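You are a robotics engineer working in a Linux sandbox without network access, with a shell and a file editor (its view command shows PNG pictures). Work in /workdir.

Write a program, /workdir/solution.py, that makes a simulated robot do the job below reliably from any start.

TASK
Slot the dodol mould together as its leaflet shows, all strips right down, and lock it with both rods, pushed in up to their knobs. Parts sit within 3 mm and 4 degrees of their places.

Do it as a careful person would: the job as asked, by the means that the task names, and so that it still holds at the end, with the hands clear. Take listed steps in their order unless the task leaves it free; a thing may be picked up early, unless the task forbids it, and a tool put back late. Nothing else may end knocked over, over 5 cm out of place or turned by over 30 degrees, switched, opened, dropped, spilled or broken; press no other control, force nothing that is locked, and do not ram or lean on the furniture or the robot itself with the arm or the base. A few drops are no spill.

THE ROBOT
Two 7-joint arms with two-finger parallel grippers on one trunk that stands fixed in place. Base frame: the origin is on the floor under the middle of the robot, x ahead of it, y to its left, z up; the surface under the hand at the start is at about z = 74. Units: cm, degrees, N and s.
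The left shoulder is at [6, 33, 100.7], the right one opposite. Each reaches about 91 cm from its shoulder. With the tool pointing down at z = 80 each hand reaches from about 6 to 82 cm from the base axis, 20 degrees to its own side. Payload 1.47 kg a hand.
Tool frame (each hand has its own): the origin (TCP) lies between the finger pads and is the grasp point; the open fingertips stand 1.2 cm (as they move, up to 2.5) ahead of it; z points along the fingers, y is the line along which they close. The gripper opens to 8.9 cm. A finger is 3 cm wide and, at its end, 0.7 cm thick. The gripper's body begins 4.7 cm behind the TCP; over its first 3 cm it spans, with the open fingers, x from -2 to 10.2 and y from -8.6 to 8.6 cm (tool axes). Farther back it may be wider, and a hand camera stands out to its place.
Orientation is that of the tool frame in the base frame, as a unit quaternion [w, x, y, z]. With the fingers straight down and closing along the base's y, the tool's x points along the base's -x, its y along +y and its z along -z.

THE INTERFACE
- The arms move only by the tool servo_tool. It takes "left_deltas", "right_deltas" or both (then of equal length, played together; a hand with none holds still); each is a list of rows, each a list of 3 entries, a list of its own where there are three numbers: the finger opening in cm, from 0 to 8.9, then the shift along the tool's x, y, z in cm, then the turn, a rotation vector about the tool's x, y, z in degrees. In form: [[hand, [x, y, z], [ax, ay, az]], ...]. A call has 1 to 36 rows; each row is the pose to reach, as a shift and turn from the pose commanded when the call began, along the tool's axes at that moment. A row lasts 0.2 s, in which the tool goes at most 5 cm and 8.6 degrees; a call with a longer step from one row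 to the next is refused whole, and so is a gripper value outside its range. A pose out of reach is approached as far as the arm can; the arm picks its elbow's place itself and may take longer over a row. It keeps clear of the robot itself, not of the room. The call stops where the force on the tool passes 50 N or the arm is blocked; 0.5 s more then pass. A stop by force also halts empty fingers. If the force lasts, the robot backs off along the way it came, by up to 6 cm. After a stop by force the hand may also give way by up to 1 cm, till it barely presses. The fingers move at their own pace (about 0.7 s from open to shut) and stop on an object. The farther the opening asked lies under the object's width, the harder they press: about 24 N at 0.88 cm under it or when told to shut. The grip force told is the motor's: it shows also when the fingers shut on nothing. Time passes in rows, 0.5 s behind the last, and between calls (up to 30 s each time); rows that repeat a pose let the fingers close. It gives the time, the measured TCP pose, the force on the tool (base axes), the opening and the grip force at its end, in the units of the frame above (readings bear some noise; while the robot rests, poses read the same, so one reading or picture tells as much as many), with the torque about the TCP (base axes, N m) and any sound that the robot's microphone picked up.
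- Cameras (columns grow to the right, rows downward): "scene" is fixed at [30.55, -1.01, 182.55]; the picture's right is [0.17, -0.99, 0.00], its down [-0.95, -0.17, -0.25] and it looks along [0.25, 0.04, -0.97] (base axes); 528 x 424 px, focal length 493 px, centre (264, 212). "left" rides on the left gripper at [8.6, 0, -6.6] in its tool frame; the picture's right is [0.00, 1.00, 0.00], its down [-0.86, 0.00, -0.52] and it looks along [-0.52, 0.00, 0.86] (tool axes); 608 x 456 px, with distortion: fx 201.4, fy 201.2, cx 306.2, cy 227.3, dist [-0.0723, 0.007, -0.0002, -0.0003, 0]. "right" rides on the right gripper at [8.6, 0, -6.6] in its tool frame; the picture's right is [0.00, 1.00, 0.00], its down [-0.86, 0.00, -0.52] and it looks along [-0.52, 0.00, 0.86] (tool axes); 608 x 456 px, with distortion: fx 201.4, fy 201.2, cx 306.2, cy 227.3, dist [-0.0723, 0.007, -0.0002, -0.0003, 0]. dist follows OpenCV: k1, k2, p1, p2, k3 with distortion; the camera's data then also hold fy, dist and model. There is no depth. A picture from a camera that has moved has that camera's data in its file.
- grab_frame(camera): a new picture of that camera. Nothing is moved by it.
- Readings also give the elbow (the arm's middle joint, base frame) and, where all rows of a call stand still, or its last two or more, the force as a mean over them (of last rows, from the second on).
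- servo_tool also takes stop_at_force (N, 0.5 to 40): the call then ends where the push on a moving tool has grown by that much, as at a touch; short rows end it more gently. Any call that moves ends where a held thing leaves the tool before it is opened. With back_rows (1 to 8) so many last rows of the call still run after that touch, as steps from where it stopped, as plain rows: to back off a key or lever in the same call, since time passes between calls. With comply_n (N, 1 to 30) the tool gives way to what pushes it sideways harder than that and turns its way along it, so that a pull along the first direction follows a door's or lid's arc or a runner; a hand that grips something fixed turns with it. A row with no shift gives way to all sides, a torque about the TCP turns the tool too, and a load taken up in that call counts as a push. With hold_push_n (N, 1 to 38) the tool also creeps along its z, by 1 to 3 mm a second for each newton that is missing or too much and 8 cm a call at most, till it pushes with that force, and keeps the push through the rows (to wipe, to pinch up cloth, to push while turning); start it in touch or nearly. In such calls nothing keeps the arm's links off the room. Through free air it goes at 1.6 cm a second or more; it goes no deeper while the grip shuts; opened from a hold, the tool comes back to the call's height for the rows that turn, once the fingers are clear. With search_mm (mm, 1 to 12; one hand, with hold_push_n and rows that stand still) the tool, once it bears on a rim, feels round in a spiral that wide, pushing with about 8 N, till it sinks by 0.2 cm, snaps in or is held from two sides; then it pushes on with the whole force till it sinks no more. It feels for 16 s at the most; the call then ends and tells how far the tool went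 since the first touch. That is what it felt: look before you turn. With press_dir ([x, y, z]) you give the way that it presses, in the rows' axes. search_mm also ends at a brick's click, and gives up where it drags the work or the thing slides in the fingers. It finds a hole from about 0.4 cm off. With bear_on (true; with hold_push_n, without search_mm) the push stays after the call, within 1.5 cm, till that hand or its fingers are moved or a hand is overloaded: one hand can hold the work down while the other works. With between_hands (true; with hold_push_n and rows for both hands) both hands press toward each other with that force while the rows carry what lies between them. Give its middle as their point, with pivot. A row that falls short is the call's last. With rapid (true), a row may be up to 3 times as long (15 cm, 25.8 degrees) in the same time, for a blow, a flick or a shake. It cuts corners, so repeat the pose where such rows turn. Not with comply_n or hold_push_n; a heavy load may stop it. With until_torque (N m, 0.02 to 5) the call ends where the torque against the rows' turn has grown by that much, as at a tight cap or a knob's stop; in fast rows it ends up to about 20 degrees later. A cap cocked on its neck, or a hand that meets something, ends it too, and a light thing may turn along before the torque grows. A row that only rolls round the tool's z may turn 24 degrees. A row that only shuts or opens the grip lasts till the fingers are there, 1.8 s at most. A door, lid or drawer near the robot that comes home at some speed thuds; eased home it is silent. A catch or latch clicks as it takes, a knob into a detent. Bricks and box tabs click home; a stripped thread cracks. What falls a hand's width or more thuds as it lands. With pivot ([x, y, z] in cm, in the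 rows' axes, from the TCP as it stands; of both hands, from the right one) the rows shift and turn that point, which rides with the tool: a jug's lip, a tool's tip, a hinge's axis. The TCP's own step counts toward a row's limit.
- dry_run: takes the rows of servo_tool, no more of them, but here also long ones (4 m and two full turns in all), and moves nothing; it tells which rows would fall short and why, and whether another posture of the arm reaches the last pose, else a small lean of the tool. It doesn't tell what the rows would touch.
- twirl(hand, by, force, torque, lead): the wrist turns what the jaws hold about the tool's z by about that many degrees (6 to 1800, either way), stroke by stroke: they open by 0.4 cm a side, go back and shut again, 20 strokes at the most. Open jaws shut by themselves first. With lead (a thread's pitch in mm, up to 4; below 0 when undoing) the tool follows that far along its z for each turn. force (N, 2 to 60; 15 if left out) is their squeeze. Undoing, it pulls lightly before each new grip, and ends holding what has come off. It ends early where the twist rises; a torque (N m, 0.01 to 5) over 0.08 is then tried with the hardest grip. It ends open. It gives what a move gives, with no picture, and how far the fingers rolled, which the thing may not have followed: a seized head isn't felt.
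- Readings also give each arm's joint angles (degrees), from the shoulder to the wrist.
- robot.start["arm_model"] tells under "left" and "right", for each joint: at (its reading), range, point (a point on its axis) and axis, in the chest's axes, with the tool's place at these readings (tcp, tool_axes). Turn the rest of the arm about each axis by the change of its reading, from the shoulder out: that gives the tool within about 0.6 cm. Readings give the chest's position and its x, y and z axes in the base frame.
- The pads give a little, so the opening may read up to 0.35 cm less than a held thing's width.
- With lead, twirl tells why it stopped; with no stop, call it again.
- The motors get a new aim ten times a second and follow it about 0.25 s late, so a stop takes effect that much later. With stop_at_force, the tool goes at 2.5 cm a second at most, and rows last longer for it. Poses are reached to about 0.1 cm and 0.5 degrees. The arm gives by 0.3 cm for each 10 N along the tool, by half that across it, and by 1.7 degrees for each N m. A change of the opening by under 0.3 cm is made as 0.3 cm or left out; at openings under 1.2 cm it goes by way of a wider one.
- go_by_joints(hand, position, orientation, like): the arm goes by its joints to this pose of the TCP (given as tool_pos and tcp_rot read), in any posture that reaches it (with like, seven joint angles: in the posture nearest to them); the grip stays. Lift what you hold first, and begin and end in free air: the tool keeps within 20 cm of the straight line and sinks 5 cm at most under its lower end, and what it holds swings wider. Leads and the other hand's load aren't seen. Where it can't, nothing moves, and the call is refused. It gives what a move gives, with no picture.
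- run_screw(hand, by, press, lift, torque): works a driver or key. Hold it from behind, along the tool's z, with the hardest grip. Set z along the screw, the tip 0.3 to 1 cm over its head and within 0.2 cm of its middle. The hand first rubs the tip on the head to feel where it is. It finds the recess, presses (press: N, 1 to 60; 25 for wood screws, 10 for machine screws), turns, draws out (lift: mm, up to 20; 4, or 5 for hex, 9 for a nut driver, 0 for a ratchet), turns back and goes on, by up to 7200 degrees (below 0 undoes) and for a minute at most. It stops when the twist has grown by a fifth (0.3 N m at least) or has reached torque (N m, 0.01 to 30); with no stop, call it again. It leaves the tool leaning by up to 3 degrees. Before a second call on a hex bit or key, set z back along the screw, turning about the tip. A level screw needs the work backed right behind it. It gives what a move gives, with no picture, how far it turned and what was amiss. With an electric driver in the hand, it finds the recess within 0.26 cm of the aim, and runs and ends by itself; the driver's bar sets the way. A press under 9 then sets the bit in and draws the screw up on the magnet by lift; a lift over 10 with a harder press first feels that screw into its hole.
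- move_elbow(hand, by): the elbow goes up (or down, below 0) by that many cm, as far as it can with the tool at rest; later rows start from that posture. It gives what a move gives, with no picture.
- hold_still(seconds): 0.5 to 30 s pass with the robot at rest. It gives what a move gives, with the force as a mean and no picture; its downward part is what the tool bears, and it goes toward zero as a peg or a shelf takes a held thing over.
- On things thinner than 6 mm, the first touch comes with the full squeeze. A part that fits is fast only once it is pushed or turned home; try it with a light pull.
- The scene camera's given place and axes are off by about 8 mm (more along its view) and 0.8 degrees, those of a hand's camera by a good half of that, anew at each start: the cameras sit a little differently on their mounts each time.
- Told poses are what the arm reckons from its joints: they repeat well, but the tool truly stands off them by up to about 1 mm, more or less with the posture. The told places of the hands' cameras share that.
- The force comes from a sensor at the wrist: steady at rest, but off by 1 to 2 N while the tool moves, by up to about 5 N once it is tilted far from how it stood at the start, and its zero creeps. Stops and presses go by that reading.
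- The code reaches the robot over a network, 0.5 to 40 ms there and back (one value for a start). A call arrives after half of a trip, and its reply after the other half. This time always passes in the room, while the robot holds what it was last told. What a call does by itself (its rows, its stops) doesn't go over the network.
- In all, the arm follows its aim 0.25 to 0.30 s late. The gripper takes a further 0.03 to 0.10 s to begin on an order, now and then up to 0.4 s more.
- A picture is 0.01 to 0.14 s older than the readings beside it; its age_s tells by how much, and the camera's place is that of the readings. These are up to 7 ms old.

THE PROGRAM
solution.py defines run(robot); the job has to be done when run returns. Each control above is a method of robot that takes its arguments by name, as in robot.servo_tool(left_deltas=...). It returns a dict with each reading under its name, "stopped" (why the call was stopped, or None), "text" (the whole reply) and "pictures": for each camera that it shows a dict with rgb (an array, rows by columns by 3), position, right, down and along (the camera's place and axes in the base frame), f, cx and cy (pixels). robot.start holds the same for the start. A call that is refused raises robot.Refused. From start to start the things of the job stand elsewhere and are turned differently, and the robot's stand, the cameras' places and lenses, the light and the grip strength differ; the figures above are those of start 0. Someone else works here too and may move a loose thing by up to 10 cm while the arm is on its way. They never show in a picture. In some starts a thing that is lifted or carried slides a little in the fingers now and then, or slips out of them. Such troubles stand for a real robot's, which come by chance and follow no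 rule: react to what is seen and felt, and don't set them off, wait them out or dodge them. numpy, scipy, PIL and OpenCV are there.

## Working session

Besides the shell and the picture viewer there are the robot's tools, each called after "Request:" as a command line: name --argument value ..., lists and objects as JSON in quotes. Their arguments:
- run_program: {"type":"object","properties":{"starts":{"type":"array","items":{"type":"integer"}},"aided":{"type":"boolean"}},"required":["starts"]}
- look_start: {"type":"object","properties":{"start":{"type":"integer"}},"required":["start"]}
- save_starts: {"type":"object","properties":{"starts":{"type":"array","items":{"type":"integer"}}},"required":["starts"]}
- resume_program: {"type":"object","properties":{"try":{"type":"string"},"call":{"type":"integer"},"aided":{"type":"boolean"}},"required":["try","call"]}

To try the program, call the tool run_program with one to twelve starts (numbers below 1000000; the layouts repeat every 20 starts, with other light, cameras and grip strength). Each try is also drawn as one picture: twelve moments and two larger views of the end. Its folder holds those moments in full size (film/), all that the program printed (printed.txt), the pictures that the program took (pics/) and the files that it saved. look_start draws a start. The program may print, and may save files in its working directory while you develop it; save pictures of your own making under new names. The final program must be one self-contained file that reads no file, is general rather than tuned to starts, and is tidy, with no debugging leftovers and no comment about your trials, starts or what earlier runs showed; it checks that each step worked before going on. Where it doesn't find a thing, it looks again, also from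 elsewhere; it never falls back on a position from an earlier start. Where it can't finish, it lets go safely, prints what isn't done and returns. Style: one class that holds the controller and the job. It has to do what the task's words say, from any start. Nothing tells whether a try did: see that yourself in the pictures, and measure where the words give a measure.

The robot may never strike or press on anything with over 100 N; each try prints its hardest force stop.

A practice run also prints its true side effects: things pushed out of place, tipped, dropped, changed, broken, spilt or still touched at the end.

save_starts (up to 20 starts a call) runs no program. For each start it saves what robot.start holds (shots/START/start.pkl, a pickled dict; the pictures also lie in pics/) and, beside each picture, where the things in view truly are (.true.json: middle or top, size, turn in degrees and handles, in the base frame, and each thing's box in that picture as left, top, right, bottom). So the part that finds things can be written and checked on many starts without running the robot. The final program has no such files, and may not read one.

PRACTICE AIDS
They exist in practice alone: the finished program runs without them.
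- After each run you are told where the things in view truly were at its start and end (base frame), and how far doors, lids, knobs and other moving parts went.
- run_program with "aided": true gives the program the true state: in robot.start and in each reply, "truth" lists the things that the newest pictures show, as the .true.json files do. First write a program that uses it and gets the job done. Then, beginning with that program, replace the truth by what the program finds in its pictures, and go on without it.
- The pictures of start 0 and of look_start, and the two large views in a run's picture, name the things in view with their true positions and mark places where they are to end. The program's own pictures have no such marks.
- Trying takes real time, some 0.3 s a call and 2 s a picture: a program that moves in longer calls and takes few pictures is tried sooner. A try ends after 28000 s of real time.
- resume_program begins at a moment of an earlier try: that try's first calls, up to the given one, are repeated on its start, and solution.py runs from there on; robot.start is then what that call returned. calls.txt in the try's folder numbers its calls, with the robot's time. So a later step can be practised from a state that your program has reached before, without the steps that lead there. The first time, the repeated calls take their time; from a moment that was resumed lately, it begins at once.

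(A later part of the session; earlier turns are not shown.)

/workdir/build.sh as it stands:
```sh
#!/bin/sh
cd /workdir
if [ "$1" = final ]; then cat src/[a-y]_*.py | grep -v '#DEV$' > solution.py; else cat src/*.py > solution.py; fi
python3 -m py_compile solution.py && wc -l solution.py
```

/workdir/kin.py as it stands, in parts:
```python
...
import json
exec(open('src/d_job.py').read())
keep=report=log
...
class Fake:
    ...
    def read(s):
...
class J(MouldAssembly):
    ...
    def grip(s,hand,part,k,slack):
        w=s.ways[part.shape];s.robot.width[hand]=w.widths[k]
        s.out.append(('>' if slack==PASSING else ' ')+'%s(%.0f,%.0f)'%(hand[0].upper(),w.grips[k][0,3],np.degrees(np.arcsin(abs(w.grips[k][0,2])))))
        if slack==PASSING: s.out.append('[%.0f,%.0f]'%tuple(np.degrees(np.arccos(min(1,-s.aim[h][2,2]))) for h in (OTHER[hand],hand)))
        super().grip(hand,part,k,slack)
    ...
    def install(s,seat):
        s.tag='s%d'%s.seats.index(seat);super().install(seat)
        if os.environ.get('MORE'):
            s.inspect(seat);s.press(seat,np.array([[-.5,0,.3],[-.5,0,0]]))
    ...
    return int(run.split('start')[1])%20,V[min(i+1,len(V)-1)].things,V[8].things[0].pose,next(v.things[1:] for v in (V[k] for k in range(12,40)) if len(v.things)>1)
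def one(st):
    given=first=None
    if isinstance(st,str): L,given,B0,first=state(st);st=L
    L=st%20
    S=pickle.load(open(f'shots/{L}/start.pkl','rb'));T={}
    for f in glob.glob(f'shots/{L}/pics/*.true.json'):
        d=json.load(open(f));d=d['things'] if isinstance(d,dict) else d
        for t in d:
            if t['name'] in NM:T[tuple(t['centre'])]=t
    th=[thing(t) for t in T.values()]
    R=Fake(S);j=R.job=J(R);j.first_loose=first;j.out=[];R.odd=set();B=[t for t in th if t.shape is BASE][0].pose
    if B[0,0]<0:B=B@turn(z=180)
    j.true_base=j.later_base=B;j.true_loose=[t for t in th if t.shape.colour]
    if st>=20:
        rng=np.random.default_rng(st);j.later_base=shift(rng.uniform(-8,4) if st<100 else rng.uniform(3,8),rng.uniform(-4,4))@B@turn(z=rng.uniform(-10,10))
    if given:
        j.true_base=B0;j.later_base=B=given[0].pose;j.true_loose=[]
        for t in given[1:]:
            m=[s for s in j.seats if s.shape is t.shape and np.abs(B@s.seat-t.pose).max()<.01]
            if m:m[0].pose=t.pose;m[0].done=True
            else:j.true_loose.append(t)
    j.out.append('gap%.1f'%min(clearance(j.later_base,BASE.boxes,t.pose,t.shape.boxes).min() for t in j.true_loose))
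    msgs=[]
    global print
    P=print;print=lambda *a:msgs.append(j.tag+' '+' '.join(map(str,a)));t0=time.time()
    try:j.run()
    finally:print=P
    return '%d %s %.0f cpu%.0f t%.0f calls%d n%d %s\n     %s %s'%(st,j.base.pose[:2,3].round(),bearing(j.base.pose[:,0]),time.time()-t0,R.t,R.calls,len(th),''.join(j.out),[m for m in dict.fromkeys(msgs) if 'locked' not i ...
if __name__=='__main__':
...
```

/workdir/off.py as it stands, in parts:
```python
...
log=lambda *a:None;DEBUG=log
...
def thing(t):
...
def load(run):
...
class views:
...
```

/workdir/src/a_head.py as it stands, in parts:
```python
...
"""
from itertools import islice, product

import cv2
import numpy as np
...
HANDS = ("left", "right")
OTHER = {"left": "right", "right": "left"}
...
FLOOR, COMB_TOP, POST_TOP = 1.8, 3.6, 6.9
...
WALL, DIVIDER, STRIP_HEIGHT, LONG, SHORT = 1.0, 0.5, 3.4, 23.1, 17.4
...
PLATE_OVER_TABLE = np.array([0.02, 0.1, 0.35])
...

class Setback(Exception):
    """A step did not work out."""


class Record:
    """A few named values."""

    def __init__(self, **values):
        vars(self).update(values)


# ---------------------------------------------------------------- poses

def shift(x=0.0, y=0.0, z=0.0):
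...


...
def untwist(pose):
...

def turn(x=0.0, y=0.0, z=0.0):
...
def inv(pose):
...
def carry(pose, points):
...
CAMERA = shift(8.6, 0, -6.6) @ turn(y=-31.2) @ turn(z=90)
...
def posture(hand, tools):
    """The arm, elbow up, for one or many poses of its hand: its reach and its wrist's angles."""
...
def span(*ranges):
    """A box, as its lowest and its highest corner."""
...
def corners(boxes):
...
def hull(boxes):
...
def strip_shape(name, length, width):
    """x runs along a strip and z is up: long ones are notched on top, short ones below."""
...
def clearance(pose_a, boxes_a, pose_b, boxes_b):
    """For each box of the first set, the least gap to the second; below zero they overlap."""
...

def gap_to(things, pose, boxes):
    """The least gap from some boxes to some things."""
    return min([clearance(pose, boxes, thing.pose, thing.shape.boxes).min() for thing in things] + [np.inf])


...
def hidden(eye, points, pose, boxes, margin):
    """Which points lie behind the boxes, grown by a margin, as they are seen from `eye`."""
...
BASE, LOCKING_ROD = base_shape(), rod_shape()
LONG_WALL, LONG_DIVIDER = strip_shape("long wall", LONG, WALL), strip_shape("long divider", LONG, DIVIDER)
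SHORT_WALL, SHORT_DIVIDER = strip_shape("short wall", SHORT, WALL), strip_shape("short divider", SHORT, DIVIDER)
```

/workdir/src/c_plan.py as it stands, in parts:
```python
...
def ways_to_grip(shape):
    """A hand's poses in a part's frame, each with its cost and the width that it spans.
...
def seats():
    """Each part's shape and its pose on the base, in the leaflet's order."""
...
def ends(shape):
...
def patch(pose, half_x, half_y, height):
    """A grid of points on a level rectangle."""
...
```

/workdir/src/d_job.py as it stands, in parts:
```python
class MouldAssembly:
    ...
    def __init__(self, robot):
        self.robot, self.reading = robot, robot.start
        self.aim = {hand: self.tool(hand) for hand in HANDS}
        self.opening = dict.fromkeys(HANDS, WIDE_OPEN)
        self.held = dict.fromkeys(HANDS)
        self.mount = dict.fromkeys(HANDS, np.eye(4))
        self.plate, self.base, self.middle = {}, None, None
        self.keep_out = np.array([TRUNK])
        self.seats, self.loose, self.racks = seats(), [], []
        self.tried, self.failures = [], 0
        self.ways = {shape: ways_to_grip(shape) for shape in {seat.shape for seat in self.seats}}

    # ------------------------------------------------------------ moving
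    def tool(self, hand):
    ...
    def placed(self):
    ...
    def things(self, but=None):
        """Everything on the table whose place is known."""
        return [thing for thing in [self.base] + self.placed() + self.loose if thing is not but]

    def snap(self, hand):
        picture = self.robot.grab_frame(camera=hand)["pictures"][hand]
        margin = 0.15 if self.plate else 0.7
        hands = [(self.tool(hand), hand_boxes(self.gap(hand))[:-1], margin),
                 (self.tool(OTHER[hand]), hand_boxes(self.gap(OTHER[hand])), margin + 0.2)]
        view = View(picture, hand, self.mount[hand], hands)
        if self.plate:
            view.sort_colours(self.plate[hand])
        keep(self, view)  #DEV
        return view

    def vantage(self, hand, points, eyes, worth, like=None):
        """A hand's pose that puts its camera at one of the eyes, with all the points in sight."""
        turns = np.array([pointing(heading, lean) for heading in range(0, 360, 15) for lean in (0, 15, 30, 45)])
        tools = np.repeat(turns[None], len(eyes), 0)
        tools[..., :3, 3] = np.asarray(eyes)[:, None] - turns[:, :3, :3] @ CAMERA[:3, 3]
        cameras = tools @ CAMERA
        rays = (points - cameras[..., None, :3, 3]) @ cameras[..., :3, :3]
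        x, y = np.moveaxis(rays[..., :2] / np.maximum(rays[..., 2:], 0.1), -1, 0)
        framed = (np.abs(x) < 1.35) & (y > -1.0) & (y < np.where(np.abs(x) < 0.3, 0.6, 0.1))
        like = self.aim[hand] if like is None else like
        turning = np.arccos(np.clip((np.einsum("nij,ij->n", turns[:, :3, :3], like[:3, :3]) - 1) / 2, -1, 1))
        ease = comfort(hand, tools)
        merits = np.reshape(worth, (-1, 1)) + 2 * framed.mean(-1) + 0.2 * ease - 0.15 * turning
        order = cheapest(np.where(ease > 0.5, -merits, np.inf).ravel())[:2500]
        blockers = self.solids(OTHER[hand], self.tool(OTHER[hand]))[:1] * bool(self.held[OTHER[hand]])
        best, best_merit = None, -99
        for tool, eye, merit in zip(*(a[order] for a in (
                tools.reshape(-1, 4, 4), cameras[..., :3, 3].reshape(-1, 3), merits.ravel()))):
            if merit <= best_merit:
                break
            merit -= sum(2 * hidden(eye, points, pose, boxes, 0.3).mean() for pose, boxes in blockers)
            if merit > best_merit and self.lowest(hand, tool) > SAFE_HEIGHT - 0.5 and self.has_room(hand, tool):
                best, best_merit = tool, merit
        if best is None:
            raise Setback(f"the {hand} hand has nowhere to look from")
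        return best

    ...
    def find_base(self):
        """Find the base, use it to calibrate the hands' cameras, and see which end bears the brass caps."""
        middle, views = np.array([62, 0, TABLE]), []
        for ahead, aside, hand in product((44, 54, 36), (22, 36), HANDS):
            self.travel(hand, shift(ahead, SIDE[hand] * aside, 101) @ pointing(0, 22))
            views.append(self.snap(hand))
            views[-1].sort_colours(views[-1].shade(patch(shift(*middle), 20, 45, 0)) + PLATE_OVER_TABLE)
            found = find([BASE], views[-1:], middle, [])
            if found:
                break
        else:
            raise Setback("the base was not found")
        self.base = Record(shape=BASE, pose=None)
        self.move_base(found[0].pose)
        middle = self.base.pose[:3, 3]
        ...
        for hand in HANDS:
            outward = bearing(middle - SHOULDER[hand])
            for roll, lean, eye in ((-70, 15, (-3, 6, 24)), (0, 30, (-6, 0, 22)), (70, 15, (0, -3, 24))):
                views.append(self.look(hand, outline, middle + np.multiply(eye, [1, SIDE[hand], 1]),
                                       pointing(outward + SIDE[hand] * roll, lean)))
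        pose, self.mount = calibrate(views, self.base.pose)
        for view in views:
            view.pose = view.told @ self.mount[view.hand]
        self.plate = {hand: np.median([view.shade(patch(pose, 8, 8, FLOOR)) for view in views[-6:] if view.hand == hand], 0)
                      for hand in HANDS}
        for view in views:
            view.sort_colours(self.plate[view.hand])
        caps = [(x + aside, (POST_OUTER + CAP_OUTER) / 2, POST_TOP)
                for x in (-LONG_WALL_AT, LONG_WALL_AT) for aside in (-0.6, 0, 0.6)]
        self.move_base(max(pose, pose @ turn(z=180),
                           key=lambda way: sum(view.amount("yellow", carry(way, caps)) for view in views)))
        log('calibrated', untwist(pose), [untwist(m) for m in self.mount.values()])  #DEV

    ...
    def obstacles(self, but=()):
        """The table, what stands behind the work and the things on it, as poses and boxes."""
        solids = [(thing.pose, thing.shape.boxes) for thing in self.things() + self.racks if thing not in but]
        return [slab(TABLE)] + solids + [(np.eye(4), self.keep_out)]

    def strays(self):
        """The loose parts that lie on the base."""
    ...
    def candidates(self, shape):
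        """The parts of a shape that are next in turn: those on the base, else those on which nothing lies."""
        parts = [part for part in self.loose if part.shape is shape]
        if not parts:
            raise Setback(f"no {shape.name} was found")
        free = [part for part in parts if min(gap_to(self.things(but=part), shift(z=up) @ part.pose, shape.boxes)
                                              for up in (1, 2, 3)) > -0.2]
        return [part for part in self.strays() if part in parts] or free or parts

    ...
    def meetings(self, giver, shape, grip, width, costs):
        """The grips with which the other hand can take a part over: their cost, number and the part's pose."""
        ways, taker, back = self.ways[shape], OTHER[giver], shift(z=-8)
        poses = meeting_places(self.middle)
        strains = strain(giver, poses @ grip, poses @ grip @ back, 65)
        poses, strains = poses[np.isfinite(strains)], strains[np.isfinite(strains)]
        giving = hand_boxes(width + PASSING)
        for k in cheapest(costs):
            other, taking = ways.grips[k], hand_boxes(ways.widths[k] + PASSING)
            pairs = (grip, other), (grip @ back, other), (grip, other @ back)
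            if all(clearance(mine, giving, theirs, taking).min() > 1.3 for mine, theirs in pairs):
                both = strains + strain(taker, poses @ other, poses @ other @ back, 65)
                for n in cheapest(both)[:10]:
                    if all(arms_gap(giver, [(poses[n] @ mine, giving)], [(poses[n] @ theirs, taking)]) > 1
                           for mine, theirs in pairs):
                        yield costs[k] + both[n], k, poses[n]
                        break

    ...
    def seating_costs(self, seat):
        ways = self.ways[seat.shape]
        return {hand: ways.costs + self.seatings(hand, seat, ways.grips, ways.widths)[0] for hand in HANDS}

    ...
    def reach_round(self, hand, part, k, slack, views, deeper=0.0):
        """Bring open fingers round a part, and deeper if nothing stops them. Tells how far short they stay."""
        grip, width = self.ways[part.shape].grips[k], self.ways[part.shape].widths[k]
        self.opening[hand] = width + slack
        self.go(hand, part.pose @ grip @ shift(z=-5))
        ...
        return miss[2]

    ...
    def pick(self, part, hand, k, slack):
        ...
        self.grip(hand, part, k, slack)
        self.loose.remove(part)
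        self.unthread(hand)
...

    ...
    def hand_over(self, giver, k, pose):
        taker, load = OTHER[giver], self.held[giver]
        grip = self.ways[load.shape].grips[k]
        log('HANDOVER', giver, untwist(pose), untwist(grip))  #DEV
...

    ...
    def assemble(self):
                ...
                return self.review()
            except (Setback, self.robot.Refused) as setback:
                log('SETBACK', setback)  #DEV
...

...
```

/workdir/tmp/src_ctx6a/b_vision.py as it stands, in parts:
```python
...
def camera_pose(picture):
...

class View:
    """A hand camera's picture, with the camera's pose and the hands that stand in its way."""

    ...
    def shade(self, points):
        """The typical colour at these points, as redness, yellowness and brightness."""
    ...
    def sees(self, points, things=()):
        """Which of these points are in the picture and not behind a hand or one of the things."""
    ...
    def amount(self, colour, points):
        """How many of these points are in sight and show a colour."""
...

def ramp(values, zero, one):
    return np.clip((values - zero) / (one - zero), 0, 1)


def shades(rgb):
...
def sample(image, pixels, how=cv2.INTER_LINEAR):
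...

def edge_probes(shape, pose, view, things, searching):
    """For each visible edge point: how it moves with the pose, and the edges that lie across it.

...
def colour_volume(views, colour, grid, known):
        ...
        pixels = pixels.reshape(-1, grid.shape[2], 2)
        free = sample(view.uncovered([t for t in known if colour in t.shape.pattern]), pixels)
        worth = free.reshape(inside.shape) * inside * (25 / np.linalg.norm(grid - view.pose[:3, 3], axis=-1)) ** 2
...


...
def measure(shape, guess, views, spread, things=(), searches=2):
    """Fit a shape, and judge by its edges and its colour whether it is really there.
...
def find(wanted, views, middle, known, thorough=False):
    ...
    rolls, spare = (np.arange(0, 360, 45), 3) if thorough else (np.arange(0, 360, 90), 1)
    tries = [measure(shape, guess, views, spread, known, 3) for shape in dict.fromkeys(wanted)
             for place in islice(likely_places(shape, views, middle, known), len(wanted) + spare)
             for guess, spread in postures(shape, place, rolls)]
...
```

```bash
cd /workdir && for d in runs/0{17,18,19,2}*_start{0,20,40,10,30,50,11,31,51,4,24,44,13,33,53}; do [ -d $d ] && echo "$d: $(grep -E 'DRAG|bearing' $d/log.txt | cut -c7-70 | tr -s ' ' | head -4 | tr '\n' '|')"; done 2>/dev/null
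```

```text
runs/017_start20: 
runs/017_start31: 
runs/017_start24: 
runs/018_start20:  bearing [-0.1 -0.23 0. ] [-2.7, -0.2, 4.6]|DRAG long wall [-0.02 1. 0. ]|
runs/018_start30:  bearing [-0.01 -0.18 0. ] [-3.5, -0.2, 7.2]|DRAG long wall [-0.06 1. 0. ]|
runs/018_start31:  bearing [ 0.09 0.12 -0. ] [-0.8, 2.1, 4.9]|DRAG short wall [-0.98 -0.2 0. ]|
runs/018_start33: DRAG short wall [-1. -0.05 0. ]|
runs/019_start40:  bearing [ 0.02 -0.19 0. ] [-2.7, 0.3, 5.9]|DRAG long wall [-0.02 1. 0. ]|
runs/019_start50:  bearing [-0.05 -0.18 -0. ] [-2.4, -0.8, 6.6]|DRAG long wall [-0.05 1. 0. ]|
runs/020_start40: 
runs/021_start40: 
runs/025_start40:  bearing [-0.04 -0.2 0. ] [-1.4, 1.4, 5.2]|DRAG long wall [-0.04 2.1 0. ]| DRAG long divider [-1. 0.04 0. ]| DRAG long divider [ 1. -0.04 -0. ]|
runs/029_start40: 
runs/022_start51:  bearing [0.15 0.09 0. ] [-0.4, 2.6, 4.6]|DRAG short wall [-0.98 -0.19 0. ]|
runs/022_start44:  bearing [-0.11 -0.2 -0. ] [-3.0, -0.2, 6.2]|DRAG short wall [-0. 1. 0.]|
runs/025_start44: DRAG long wall [-1. -0.01 0. ]|
runs/027_start44:  bearing [-0.01 -0.23 -0. ] [-3.6, -0.2, 6.9]|DRAG short wall [ 55.13 -17.67 74.5 ] [6. 0.01 0. ]|DRAG short wall [ 61.25 -17.7 74.5 ] [-1. 0. -0.]| bearing [-0.09 -0.19 -0. ] [-2.8, -0.3, 6.5]|
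runs/025_start53: DRAG short wall [-2.1 -0.09 0. ]| bearing [ 0.19 -0.03 0. ] [0.7, -0.5, 5.0]|DRAG short wall [-2.1 -0.01 0. ]|
```

```bash
cd /workdir && cat off.py sv.py t15.py t31.py; grep -n 'self.ways\| in but\|in parts\|fromkeys\|\.remove(\|\.index(' src/*.py | cut -c1-150 | wc -l
```

```text
# offline helpers
import pickle,time,sys,glob
exec(''.join(open(f).read() for f in sorted(glob.glob('/workdir/src/[a-c]_*.py'))))
np.set_printoptions(precision=2,suppress=True,linewidth=180)
NM={'mould base':BASE,'long mould wall':LONG_WALL,'long divider':LONG_DIVIDER,'short mould wall':SHORT_WALL,'short divider':SHORT_DIVIDER,'locking rod':LOCKING_ROD}
log=lambda *a:None;DEBUG=log
def toolof(r,h):
    T=shift(*r[h+'_tool_pos']);T[:3,:3]=Rotation.from_quat(np.roll(r[h+'_tcp_rot'],-1)).as_matrix();return T
def thing(t):
    s=NM[t['name']];c=list(t['centre']);yaw=t['yaw']
    if s is BASE: c[2]=74;yaw+=90
    if s is LOCKING_ROD: yaw+=180
    return Record(shape=s,pose=shift(*c)@turn(z=yaw)@turn(x=t['tilt']),tilt=t['tilt'])
def load(run):
    L=pickle.load(open(f'/workdir/runs/{run}/log.pkl','rb'));V=[];T={}
    for v in L:
        p=dict(v['pic']);p['rgb']=cv2.imdecode(p['rgb'],1);h=v['hand'];r=v['last']
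        hands=[(toolof(r,k),hand_boxes(r[k+'_finger_gap'])[:-1 if k==h else None],.5) for k in HANDS]
        w=View(p,h,np.eye(4),hands);w.tag=v['tag'];V.append(w)
        for t in v['truth']:
            if t['name'] in NM:T[tuple(t['centre'])]=t
    return V,[thing(t) for t in T.values()]
def draw(view,things,others=(),sc=2):
    im=cv2.resize(view.lens['rgb'][...,::-1],None,fx=sc,fy=sc,interpolation=cv2.INTER_CUBIC)
    for t in things:
        eye=carry(inv(t.pose),view.pose[:3,3]);p=rod_outline(eye)[0] if t.shape is LOCKING_ROD else t.shape.points
        ok=view.sees(carry(t.pose,p),[o for o in list(things)+list(others) if o is not t])
        if t.shape is not LOCKING_ROD: ok&=~hidden(eye,p+.4*unit(eye-p),np.eye(4),t.shape.boxes,.025)
        for u in view.project(carry(t.pose,p[ok]))[0]:cv2.circle(im,tuple(int(a) for a in (u*sc+(sc-1)/2)*8),9,(0,255,0),-1,cv2.LINE_AA,3)
    return im
SH={s.name:s for s in NM.values()}
class views:
    def __init__(self,run): self.L=pickle.load(open(glob.glob(f'/workdir/runs/{run}*')[0]+'/views.pkl','rb'));self.c={}
    def __len__(self): return len(self.L)
    def __getitem__(self,i):
        if i not in self.c:
            if len(self.c)>20: self.c={}
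            v=self.L[i];p=dict(v['pic']);p['rgb']=cv2.imdecode(p['rgb'],1);w=View(p,v['hand'],v['mount'],v['hands']);w.d=v
            if v['plate'] is not None:w.sort_colours(v['plate'])
            w.things=[Record(shape=SH[n],pose=P) for n,P in v['things'] if n in SH];w.held=[Record(shape=SH[n],pose=P) for n,P in v['held'].values()];self.c[i]=w
        return self.c[i]
# sv.py RUN:TIME ... -> two best survey views (before TIME) of each, with overlays
from off import *
ims=[]
for a in sys.argv[1:]:
    run,t,*rest=a.split(':');V=views(run);idx=[i for i,v in enumerate(V.L) if v['time']<=float(t)+.1]
    for k in map(int,(rest[0] if rest else '0,4').split(',')):
        i=idx[-8:][k];v=V[i];th=V[min(idx[-1]+1,len(V)-1)].things;print(run,i,v.hand);ims.append(draw(v,th,sc=1))
while len(ims)%2: ims.append(ims[0]*0)
cv2.imwrite('tmp/a.png',np.vstack([np.hstack(ims[i:i+2]) for i in range(0,len(ims),2)]))
from off import *
V=views(sys.argv[1]);ims=[]
for i in map(int,sys.argv[2:]):
    v=V[i];print(i,v.hand,'tool',v.hands[0][0][:3,3],v.hands[0][0][:3,2],'t',v.d['time'])
    ims.append(draw(v,v.held+v.things,sc=1))
while len(ims)%2: ims.append(ims[0]*0)
cv2.imwrite('tmp/a.png',np.vstack([np.hstack(ims[i:i+2]) for i in range(0,len(ims),2)]))
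# t31.py RUN TIME colour: redo a survey's search
from off import *
import off
V=views(sys.argv[1]);idx=[i for i,v in enumerate(V.L) if v['time']<=float(sys.argv[2])+.1];vs=[V[i] for i in idx[-8:]]
th=V[idx[-1]+1].things if idx[-1]+1<len(V) else V[idx[-1]].things;B=th[0].pose
known=[t for t in th if t.shape is BASE or any(s.shape is t.shape and np.abs(B@s.seat-t.pose).max()<.01 for s in seats())]
wanted=[s.shape for s in seats() if s.shape.colour==sys.argv[3] and not any(np.abs(B@s.seat-t.pose).max()<.01 for t in known)]
def dbg(tries):
    for k in range(0,len(tries),4 if sys.argv[3]!='yellow' else 1):
        t=max(tries[k:k+(4 if sys.argv[3]!='yellow' else 1)],key=lambda t:t.share);print(t.shape.name,t.pose[:3,3],'%.0f'%bearing(t.pose[:,0]),'tilt %.0f'%np.degrees(np.arccos(t.pose[2,2])),t.count,'%.2f %.2f %.0f'%(t.share,t.coloured,t.merit),t.sure)
off.DEBUG=dbg;F=find(wanted,vs,V[8].things[0].pose[:3,3],known);print([(f.shape.name,f.pose[:3,3].round(1)) for f in F])
ims=[draw(vs[k],known+F,sc=1) for k in map(int,sys.argv[4:] or (0,4))];cv2.imwrite('tmp/a.png',np.hstack(ims))
20
```

```bash
cd /workdir && python3 t31.py 027_start44 232.5 brown > tmp/before_find.txt 2>&1; tail -3 tmp/before_find.txt; cp -r src tmp/src_ctx6b; mkdir -p tmp/tools6b; cp off.py kin.py tmp/tools6b/
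python3 - <<'E'
import re
def sub(f,a,b,n=1):
    s=open(f).read(); assert s.count(a)==n,(f,a,s.count(a)); open(f,'w').write(s.replace(a,b))
f='src/a_head.py'
sub(f,'''from itertools import islice, product
''','''from itertools import islice, product
from types import SimpleNamespace as Record
''')
sub(f,'''

class Setback(Exception):
    """A step did not work out."""


class Record:
    """A few named values."""

    def __init__(self, **values):
        vars(self).update(values)
''','''
# What is raised where a step did not work out.
Setback = RuntimeError
''')
f='src/b_vision.py'
s=open(f).read()
a=s.index('class View:'); b=s.index('def ramp(')
new='''def make_view(picture, hand, mount, hands):
    """A hand camera's picture, with the camera's pose and the hands that stand in its way."""
    image = cv2.GaussianBlur(picture["rgb"].astype(np.float32), (0, 0), 0.6)
    levels, told = np.log(image + 20), camera_pose(picture)
    return Record(hand=hand, hands=hands, lens=picture, told=told, pose=told @ mount, image=image,
                  tinted=200 * (levels - 0.6 * levels.mean(2, keepdims=True)), colours={})


def project(view, points):
    """The pixels of some points, and which of them lie in the picture."""
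    x, y, z = np.moveaxis(carry(inv(view.pose), points), -1, 0)
    depth = np.maximum(z, np.hypot(x, y) / 2.8)
    x, y = x / depth, y / depth
    k1, k2, p1, p2, k3 = view.lens["dist"]
    r = x * x + y * y
    scale = 1 + r * (k1 + r * (k2 + r * k3))
    u = (x * scale + 2 * p1 * x * y + p2 * (r + 2 * x * x)) * view.lens["f"] + view.lens["cx"]
    v = (y * scale + 2 * p2 * x * y + p1 * (r + 2 * y * y)) * view.lens["fy"] + view.lens["cy"]
    height, width = view.image.shape[:2]
    return np.stack([u, v], -1), (z > 1) & (u > 4) & (v > 4) & (u < width - 5) & (v < height - 5)


def visible(view, points, things=()):
    """Which of some points are in the picture and not behind a hand or one of the things."""
    seen = project(view, points)[1]
    for pose, boxes, margin in view.hands + [(thing.pose, thing.shape.boxes, -0.03) for thing in things]:
        seen[seen] = ~hidden(view.pose[:3, 3], points[seen], pose, boxes, margin)
    return seen


def uncovered(view, things):
    """A mask that is 0 where the picture shows a hand or one of the things, bar the base's plate."""
    mask = np.ones(view.image.shape[:2], np.float32)
    solids = [(thing.pose, thing.shape.boxes[int(thing.shape is BASE):], 0.2) for thing in things]
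    for pose, boxes, margin in view.hands + solids:
        for low, high in boxes + [[-margin], [margin]]:
            axis = np.argmax(high - low)
            rims = corners([(low, np.where(np.arange(3) == axis, low, high))])
            steps = np.linspace(0, high - low, int(max(high - low) / 3) + 2) * np.eye(3)[axis]
            pixels, inside = project(view, carry(pose, rims + steps[:, None]))
            for k in np.flatnonzero(inside[:-1].any(1) | inside[1:].any(1)):
                outline = cv2.convexHull(pixels[k:k + 2].reshape(-1, 2).round().astype(np.int32))
                cv2.fillConvexPoly(mask, outline, 0)
    return mask


'''
s=s[:a]+new+s[b:]
a=s.index('def edge_probes(')
s=s[:a]+'''def typical_shade(view, points):
    """The typical colour at some points, as redness, yellowness and brightness."""
    pixels = project(view, points[visible(view, points)])[0]
    return np.median(shades(sample(view.image, pixels[None])[0]), axis=0)


def sort_colours(view, plate):
    """Tell how much each pixel looks like each material, given the shade of the base's plate."""
    red, yellow, bright = np.moveaxis(shades(view.image) - plate.astype(np.float32), -1, 0)
    view.colours = {
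        "brown": ramp(red - 0.3 * np.minimum(yellow, 0.1), 0.06, 0.11) * ramp(red, 0.48, 0.36) * ramp(bright, 0, -0.2),
        "red": ramp(red, 0.28, 0.45) * ramp(yellow - red, -0.15, -0.3),
        "white": ramp(yellow + red, -0.13, -0.22) * ramp(bright, -0.55, -0.15),
        "yellow": ramp(yellow - red, 0.03, 0.12) * ramp(bright, -1.0, -0.6),
        "tan": ramp(yellow, -0.13, -0.07) * ramp(red, 0.12, 0.06) * ramp(bright, -0.7, -0.4)}


def colour_count(view, colour, points):
    """How many of some points are in sight and show a colour."""
    return sample(view.colours[colour], project(view, points)[0][None])[0] @ visible(view, points)


'''+s[a:]
s=s.replace('view.project(','project(view, ').replace('view.sees(','visible(view, ').replace('view.uncovered(','uncovered(view, ')
open(f,'w').write(s)
sub(f,'''    tries = [measure(shape, guess, views, spread, known, 3) for shape in dict.fromkeys(wanted)
''','''    shapes = {shape.name: shape for shape in wanted}.values()
    tries = [measure(shape, guess, views, spread, known, 3) for shape in shapes
''')
f='src/d_job.py'
s=open(f).read()
s=s.replace('self.ways[part.shape]','part.shape.ways').replace('self.ways[seat.shape]','seat.shape.ways').replace('self.ways[load.shape]','load.shape.ways').replace('self.ways[shape]','shape.ways')
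open(f,'w').write(s)
sub(f,'''        self.ways = {shape: ways_to_grip(shape) for shape in {seat.shape for seat in self.seats}}
''','''        for shape in PARTS:
            shape.ways = ways_to_grip(shape)
''')
sub('src/a_head.py','''strip_shape("short divider", SHORT, DIVIDER)
''','''strip_shape("short divider", SHORT, DIVIDER)
PARTS = (LONG_WALL, LONG_DIVIDER, SHORT_WALL, SHORT_DIVIDER, LOCKING_ROD)
''')
sub(f,'View(picture','make_view(picture')
sub(f,'view.sort_colours(self.plate[hand])','sort_colours(view, self.plate[hand])')
sub(f,'view.sort_colours(self.plate[view.hand])','sort_colours(view, self.plate[view.hand])')
sub(f,'views[-1].sort_colours(views[-1].shade(patch(shift(*middle), 20, 45, 0)) + PLATE_OVER_TABLE)','sort_colours(views[-1], typical_shade(views[-1], patch(shift(*middle), 20, 45, 0)) + PLATE_OVER_TABLE)')
sub(f,'''        self.plate = {hand: np.median([view.shade(patch(pose, 8, 8, FLOOR)) for view in views[-6:] if view.hand == hand], 0)
                      for hand in HANDS}
''','''        self.plate = {hand: np.median([typical_shade(view, patch(pose, 8, 8, FLOOR))
                                       for view in views[-6:] if view.hand == hand], 0) for hand in HANDS}
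''')
sub(f,'view.amount("yellow", carry(way, caps))','colour_count(view, "yellow", carry(way, caps))')
sub(f,'''        return [thing for thing in [self.base] + self.placed() + self.loose if thing is not but]''','''        return without([self.base] + self.placed() + self.loose, but)''')
sub(f,'''for thing in self.things() + self.racks if thing not in but]''','''for thing in without(self.things() + self.racks, *but)]''')
sub(f,'''return [part for part in self.strays() if part in parts] or free or parts''','''return [part for part in self.strays() if part.shape is shape] or free or parts''')
sub(f,'''self.loose.remove(part)''','''self.loose = without(self.loose, part)''')
sub('src/a_head.py','''def gap_to(''','''def without(things, *some):
    return [thing for thing in things if not any(thing is one for one in some)]


def gap_to(''')
# tools
s=open('off.py').read().replace('View(','make_view(').replace('view.project(','project(view, ').replace('view.sees(','visible(view, ').replace('w.sort_colours(','sort_colours(w,');open('off.py','w').write(s)
s=open('kin.py').read().replace('s.ways[part.shape]','part.shape.ways').replace('s.seats.index(seat)','[x is seat for x in s.seats].index(True)');open('kin.py','w').write(s)
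E
grep -n ' in \(parts\|but\|self\.\(loose\|seats\)\)\b' src/d_job.py | grep -v 'for ' ; grep -n 'max(\|min(\|sorted(' src/*.py | grep -v 'key=\|np\.\|\.max(\|\.min(' | cut -c1-160
./build.sh && python3 t31.py 027_start44 232.5 brown > tmp/after_find.txt 2>&1; cmp tmp/before_find.txt tmp/after_find.txt && echo same; python3 kin.py 0 13
```

```text
short wall [ 55.19 -17.65  74.48] -180 tilt 91 508 0.57 0.86 26 True
short wall [59.3  30.06 76.89] -0 tilt 0 416 0.34 0.70 5 False
[('short wall', array([ 58.6, -47.5,  75.8])), ('short wall', array([ 55.2, -17.7,  74.5])), ('long wall', array([64. , 30. , 76.9]))]
src/a_head.py:206:    for place, width in sorted(slots):
src/b_vision.py:153:    return steps[scores(steps).argmax()]
src/b_vision.py:289:    in_sight = found.count > 22 * min(len(views), 2)
src/b_vision.py:291:    found.likely = found.sure or in_sight and found.share > 0.62 - 0.6 * min(found.coloured, 0.33)
src/c_plan.py:102:        if downhill and length >= shortest and forward - end[0] < max(18, forward + 0.5):
src/d_job.py:49:            if load and self.gap(hand) < max(load.gap - 0.5, 0.6 * load.gap - 0.05):
src/d_job.py:87:        return min(underside(*solid) for solid in self.solids(hand, tool))
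src/d_job.py:91:        return shift(z=max(height - self.lowest(hand, tool), 0)) @ tool
src/d_job.py:103:        needed = min(1.5, self.room(hand, start) - 0.3, self.room(hand, goal) - 0.3)
src/d_job.py:251:        back = max(self.middle[0] + 18, pose[0, 3] + 15)
src/d_job.py:299:        self.move_base(max(pose, pose @ turn(z=180),
src/d_job.py:356:        free = [part for part in parts if min(gap_to(self.things(but=part), shift(z=up) @ part.pose, shape.boxes)
src/d_job.py:398:        for _, k, pose in sorted(islice(meetings, 40 if count == 1 else 12)):
src/d_job.py:476:        if not max(width - 0.45, 0.12) < self.gap(hand) < width + 0.2:
src/d_job.py:515:        near = [([other], min(gap_to([other], part.pose, body), 0) - 0.15) for other in self.things(but=part) + self.racks]
src/d_job.py:519:        options = slides(part, obstacle, max(1, self.failures - 2), self.middle[0])
src/d_job.py:564:                self.feel(hand, shift(*-rod[:3, 0] * (ROD - gaps.argmin() / 2 + 1.5)) @ self.aim[hand], 15)
1781 solution.py
same
0 [55.  8.] -6 cpu16 t663 calls275 n12 gap4.5 L(0,0) DRAG[-0.  1.] 0s L(2,0)>R(-5,0)[30,60] L(0,0) L(0,0) L(0,0) R(0,0) L(0,0) R(0,0) R(0,0) L(4,0)>R(-14,12)[0,12] L(4,0)>R(-14,12)[0,12]
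     ['s1 Setback: a long wall had to be drawn into the open'] []
13 [70. -2.] 6 cpu11 t670 calls272 n12 gap4.4 L(-10,24) L(0,0) L(-3,12) L(0,15) R(-5,0) DRAG[-2.1 -0.1] 0s R(0,0)>L(-5,15)[60,33] R(-0,12) R(-0,12) R(-0,12) L(4,0)>R(-14,12)[0,12] L(4,0)>R(-14,12)[0,12]
     ['s5 Setback: a short wall had to be drawn into the open'] ['s4 R65', 's5 R65']
```

```bash
cd /workdir && python3 - <<'E'
import json,glob,numpy as np
for L in range(20):
    T={}
    for f in glob.glob(f'shots/{L}/pics/*.true.json'):
        d=json.load(open(f));d=d['things'] if isinstance(d,dict) else d
        for t in d: T[tuple(t['centre'])]=t
    o=[]
    for t in T.values():
        c=t['centre'];n=t['name']
        if n=='mould base' or 'board' in n: o.insert(0,'%s(%.0f,%.0f,%.0f)'%({'mould base':'B','mould rod board':'RB','mould strip board':'SB'}[n],c[0],c[1],t['yaw']+90))
        elif ('wall' in n or 'divider' in n) and abs(c[2]-76.9)>.15 or 'locking' in n and abs(c[2]-75.6)>.15: o.append('%s(%.0f,%.0f,%.1f yaw%.0f t%.0f)'%(n.replace('mould ',''),*c,t['yaw'],t['tilt']))
    print(L,' '.join(sorted(o[:3])+o[3:]))
E
```

```text
0 B(55,8,-6) RB(54,38,-2) SB(55,-22,6) long wall(55,53,74.5 yaw1 t90)
1 B(67,2,2) RB(64,33,4) SB(62,-26,0) short wall(56,-41,75.7 yaw3 t0)
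2 B(59,3,-3) RB(59,33,-1) SB(58,-27,0)
3 B(57,-7,-6) RB(51,23,2) SB(52,-36,0) short wall(46,-51,75.7 yaw176 t0)
4 B(65,-1,1) RB(64,28,-1) SB(64,-32,-1) short wall(55,-18,74.5 yaw-180 t90) short wall(59,-48,75.7 yaw5 t0)
5 B(60,13,6) RB(56,43,3) SB(58,-17,0)
6 B(62,3,0) RB(57,32,-3) SB(58,-27,-8) short wall(53,-44,76.1 yaw-56 t3)
7 B(52,8,4) RB(53,38,4) SB(52,-23,-1)
8 B(68,-2,4) RB(69,28,4) SB(68,-33,0) short wall(62,-48,75.7 yaw-25 t0)
9 B(58,8,-4) RB(59,38,-1) SB(58,-22,-2) long wall(60,52,75.7 yaw-175 t0) short wall(59,-38,75.7 yaw-3 t0)
10 B(67,3,4) RB(64,34,3) SB(62,-27,-3) long wall(58,48,74.5 yaw3 t90)
11 B(49,9,4) RB(44,38,1) SB(47,-22,11) long wall(46,52,75.7 yaw3 t0) short wall(34,-26,74.5 yaw-78 t90)
12 B(56,13,8) RB(50,43,0) SB(54,-18,-1)
13 B(70,-2,6) RB(64,29,-2) SB(68,-33,-2) short wall(55,-30,74.9 yaw-87 t105)
14 B(65,7,4) RB(64,39,0) SB(64,-23,2)
15 B(57,-2,-7) RB(52,28,0) SB(51,-31,-3) long wall(53,41,75.7 yaw-2 t0)
16 B(59,3,3) RB(56,33,1) SB(60,-28,5)
17 B(69,8,5) SB(68,-22,1)
18 B(59,8,2) SB(56,-21,3) long wall(52,51,75.7 yaw-180 t0) short wall(54,-38,75.7 yaw-170 t0)
19 B(60,13,3) RB(57,42,0) SB(56,-16,0) long wall(60,56,75.7 yaw-2 t0) short wall(51,-32,75.7 yaw-173 t0)
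```

```bash
cd /workdir && python3 - <<'E'
s=open('kin.py').read()
s=s.replace('''    R=Fake(S);''','''    if st>=1000: th=synth(st)
    R=Fake(S);''').replace('if st>=20:','if 20<=st<1000:')
s=s.replace('def one(st):','''def synth(st):
    rng=np.random.default_rng(st);U=rng.uniform
    bx,by=U(47,71),U(-9,15);B=shift(bx,by,74)@turn(z=U(-9,9));th=[Record(shape=BASE,pose=B)]
    RB=shift(bx+U(-7,1.5),by+U(29.5,31.5),74)@turn(z=U(-5,5));SB=shift(bx+U(-5,1.5),by-U(29,31),74)@turn(z=U(-9,11))
    for y,s in zip((10.5,6,1.5,-2.5),rng.permutation(4)): th.append(Record(shape=(LONG_WALL,LONG_DIVIDER)[s%2],pose=RB@shift(0,y,2.9)))
    for y in (-6.8,-10.5): th.append(Record(shape=LOCKING_ROD,pose=RB@shift(0,y,1.6)))
    for k,y in enumerate((9.2,4.6,0,-4.6,-9.2)): th.append(Record(shape=(SHORT_DIVIDER,SHORT_WALL)[k%2],pose=SB@shift(0,y,2.9)))
    boards=[(RB,np.array([span((-15,15),(-12.5,12.5),(0,2))])),(SB,np.array([span((-11,11),(-12.5,12.5),(0,2))])),(B,hull(BASE.boxes))]
    for t in th:
        if t.shape in() or t.shape.colour=='brown' and rng.random()<.45:
            for _ in range(3000):
                flat=rng.random()<.5;c=t.pose[:2,3]+rng.uniform(-17,17,2)
                P=shift(*c,74.5 if flat else 75.7)@turn(z=rng.choice([0,90,180,270])+rng.normal()*15)@turn(x=90*flat)
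                e=carry(P,ends(t.shape))
                if 0.05<min(clearance(P,hull(t.shape.boxes),*b)[0] for b in boards)<3 and e[:,0].min()>bx-20 and e[:,0].max()<bx+12 and gap_to(without(th,t),P,t.shape.boxes)>.3: t.pose=P;break
    return th
def one(st):''')
s=s.replace("''.join(j.out),","''.join(j.out)+(str([(t.shape.name,t.pose0) for t in th if hasattr(t,'pose0')]) if any('Not in' in m for m in msgs) else ''),")
s=s.replace("t.pose=P;break","t.pose=P;t.pose0=untwist(P).round();break")
open('kin.py','w').write(s)
def sub(f,a,b,n=1):
    s=open(f).read(); assert s.count(a)==n,(f,a,s.count(a)); open(f,'w').write(s.replace(a,b))
f='src/d_job.py'
sub(f,'except (Setback, self.robot.Refused) as setback:','except self.troubles as setback:',2)
sub(f,'''        self.aim = {hand: self.tool(hand) for hand in HANDS}
''','''        self.troubles = (Setback, robot.Refused, ValueError, IndexError, cv2.error)
        self.aim = {hand: self.tool(hand) for hand in HANDS}
''')
E
timeout 570 python3 kin.py $(seq 1000 1049) > tmp/syn1.txt 2>&1; grep -c cpu tmp/syn1.txt; grep -B1 'Not in\|Error\|index\|DRAW' tmp/syn1.txt | cut -c1-420; grep -o 'Setback: [^'"'"']*' tmp/syn1.txt | sort | uniq -c
```

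```text
50
1009 [48. -1.] -8 cpu25 t516 calls168 n12 gap5.0 L(0,0) L(0,0)>R(5,15)[30,61][('long wall', array([52., 57., 74., 75., 59., 59.])), ('short wall', array([ 32., -40.,  76.,   0.,   0., 108.]))]
     ['s1 Setback: the left hand has nowhere to look from', 's1 Setback: no long wall was found', 's1 Not in place: long wall, long divider, long divider, short wall, short wall, short divider, short divider, short divider, rod, rod'] []
--
1016 [52.  2.] -3 cpu25 t511 calls169 n12 gap0.3 R(9,0) L(-0,0)>R(5,15)[60,33][('long wall', array([ 44.,  50.,  74.,  16., 119., 119.])), ('long wall', array([ 50.,  17.,  76.,   0.,   0., 178.]))]
     ['s1 Setback: the left hand has nowhere to look from', 's1 Setback: no long wall was found', 's1 Not in place: long wall, long divider, long divider, short wall, short wall, short divider, short divider, short divider, rod, rod'] []
--
1026 [51.  5.] -5 cpu25 t519 calls171 n12 gap4.6 L(-0,0) L(0,0)>R(5,15)[30,61][('long wall', array([ 61.,  43.,  76.,  -0.,  -0., -95.])), ('long wall', array([45., 53., 74., 90., -1., -1.])), ('short wall', array([ 33., -24.,  74.,  72.,  64.,  64.])), ('short wall', array([  34.,  -36.,   76.,   -0.,   -0., -107.]))]
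     ['s1 Setback: the left hand has nowhere to look from', 's1 Setback: no long wall was found', 's1 Not in place: long wall, long divider, long divider, short wall, short wall, short divider, short divider, short divider, rod, rod'] []
      1 Setback: a long wall had to be drawn into the open
      1 Setback: a short wall had to be drawn into the open
      3 Setback: no long wall was found
      3 Setback: the left hand has nowhere to look from
```

```bash
cd /workdir && cat > t32.py <<'E'
import kin
from kin import *
old=J.vantage
def v(s,hand,points,eyes,worth,like=None):
    t0=time.time()
    try: r=old(s,hand,points,eyes,worth,like)
    except Setback:
        o=OTHER[hand];T=s.tool(o);sys.stdout.write(str((s.tag,'FAIL other tool',untwist(T),T[:3,0],T[:3,2],posture(o,T).wrist,posture(o,T).elbow,'%.1f'%(time.time()-t0)))+'\n');raise
    if any(s.held.values()) and s.tag in('s1','s0'): sys.stdout.write(str((s.tag,hand,(r@CAMERA)[:3,3]-points.mean(0),'%.1f'%(time.time()-t0)))+'\n')
    return r
J.vantage=v
for a in sys.argv[1:]: print(one(int(a))[:200])
E
python3 t32.py 1009 1026; sed -i 's/ravel()))\[:2500\]/ravel())/; s/\.ravel())\[:2500\]/.ravel())/' src/d_job.py; grep -n 'order = ' src/d_job.py; python3 t32.py 1009 1026 1016
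```

```text
('s0', 'right', array([-19.8,   0. ,  19.8]), '0.5')
('s1', 'FAIL other tool', array([ 42.11,   4.76,  85.61, 127.91, 110.99, -16.84]), array([ 0.14,  0.96, -0.26]), array([-0.04, -0.26, -0.97]), array([ 38.54,   5.19, 111.21]), array([ 17.51, -19.49, 124.64]), '2.7')
('s1', 'left', array([ 3.5,  0. , 24. ]), '0.0')
('s1', 'left', array([-6.5,  0. , 24. ]), '0.0')
('s1', 'FAIL other tool', array([ 42.11,   4.76,  85.61, 127.91, 110.99, -16.84]), array([ 0.14,  0.96, -0.26]), array([-0.04, -0.26, -0.97]), array([ 38.54,   5.19, 111.21]), array([ 17.51, -19.49, 124.64]), '2.7')
('s1', 'left', array([ 3.5,  0. , 24. ]), '0.0')
('s1', 'left', array([-6.5,  0. , 24. ]), '0.0')
('s1', 'FAIL other tool', array([ 42.11,   4.76,  85.61, 127.91, 110.99, -16.84]), array([ 0.14,  0.96, -0.26]), array([-0.04, -0.26, -0.97]), array([ 38.54,   5.19, 111.21]), array([ 17.51, -19.49, 124.64]), '2.7')
1009 [48. -1.] -8 cpu25 t516 calls168 n12 gap5.0 L(0,0) L(0,0)>R(5,15)[30,61][('long wall', array([52., 57., 74., 75., 59., 59.])), ('short wall', array([ 32., -40.,  76.,   0.,   0., 108.]))]
     ['
('s0', 'right', array([-15.56,   0.  ,  15.56]), '0.1')
('s1', 'FAIL other tool', array([ 44.59,  10.91,  85.61, 125.19, 113.72, -16.48]), array([ 0.09,  0.96, -0.26]), array([-0.02, -0.26, -0.97]), array([ 40.84,  11.28, 111.18]), array([ 19.88, -15.35, 120.29]), '2.6')
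('s1', 'left', array([ 3.5,  0. , 24. ]), '0.0')
('s1', 'left', array([-6.5,  0. , 24. ]), '0.0')
('s1', 'FAIL other tool', array([ 44.59,  10.91,  85.61, 125.19, 113.72, -16.48]), array([ 0.09,  0.96, -0.26]), array([-0.02, -0.26, -0.97]), array([ 40.84,  11.28, 111.18]), array([ 19.88, -15.35, 120.29]), '2.7')
('s1', 'left', array([ 3.5,  0. , 24. ]), '0.0')
('s1', 'left', array([-6.5,  0. , 24. ]), '0.0')
('s1', 'FAIL other tool', array([ 44.59,  10.91,  85.61, 125.19, 113.72, -16.48]), array([ 0.09,  0.96, -0.26]), array([-0.02, -0.26, -0.97]), array([ 40.84,  11.28, 111.18]), array([ 19.88, -15.35, 120.29]), '2.7')
1026 [51.  5.] -5 cpu24 t519 calls171 n12 gap4.6 L(-0,0) L(0,0)>R(5,15)[30,61][('long wall', array([ 61.,  43.,  76.,  -0.,  -0., -95.])), ('long wall', array([45., 53., 74., 90., -1., -1.])), ('short
207:        order = cheapest(np.where(ease > 0.5, -merits, np.inf).ravel())
('s0', 'right', array([-19.8,   0. ,  19.8]), '0.4')
('s1', 'left', array([17.57, 14.74, 16.06]), '3.8')
1009 [48. -1.] -8 cpu19 t606 calls258 n12 gap5.0 L(0,0) L(0,0)>R(5,15)[30,61] L(0,0) L(0,0) R(0,0) R(-0,15) R(0,0) R(0,0) R(0,0) L(4,0)>R(-14,12)[0,12] L(4,0)>R(-14,12)[0,12]
     [] []
('s0', 'right', array([-15.56,   0.  ,  15.56]), '0.1')
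('s1', 'left', array([17.57, 14.74, 16.06]), '3.6')
1026 [51.  5.] -5 cpu17 t653 calls271 n12 gap4.6 L(-0,0) L(0,0)>R(5,15)[30,61] L(0,0) L(0,0) L(-0,15) L(-0,0)>R(5,15)[60,33] L(0,0) R(0,0) R(0,0) L(4,0)>R(-14,12)[0,12] L(4,15)>R(-14,0)[15,0]
     [] 
('s0', 'left', array([-14.62,  -5.32,  15.56]), '0.1')
('s1', 'left', array([15.17, 12.73, 19.8 ]), '3.6')
1016 [52.  2.] -3 cpu17 t594 calls253 n12 gap0.3 R(9,0) L(-0,0)>R(5,15)[60,33] L(0,0) L(0,0) R(0,0) R(0,0) R(0,0) R(0,0) R(0,0) L(4,0)>R(-14,12)[0,12] L(4,0)>R(-14,12)[0,12]
     [] []
```

```bash
cd /workdir && ./build.sh && (nohup python3 kin.py $(seq 1050 1169) > tmp/syn2.txt 2>&1 &) ; sleep 1
```

```text
1782 solution.py
```

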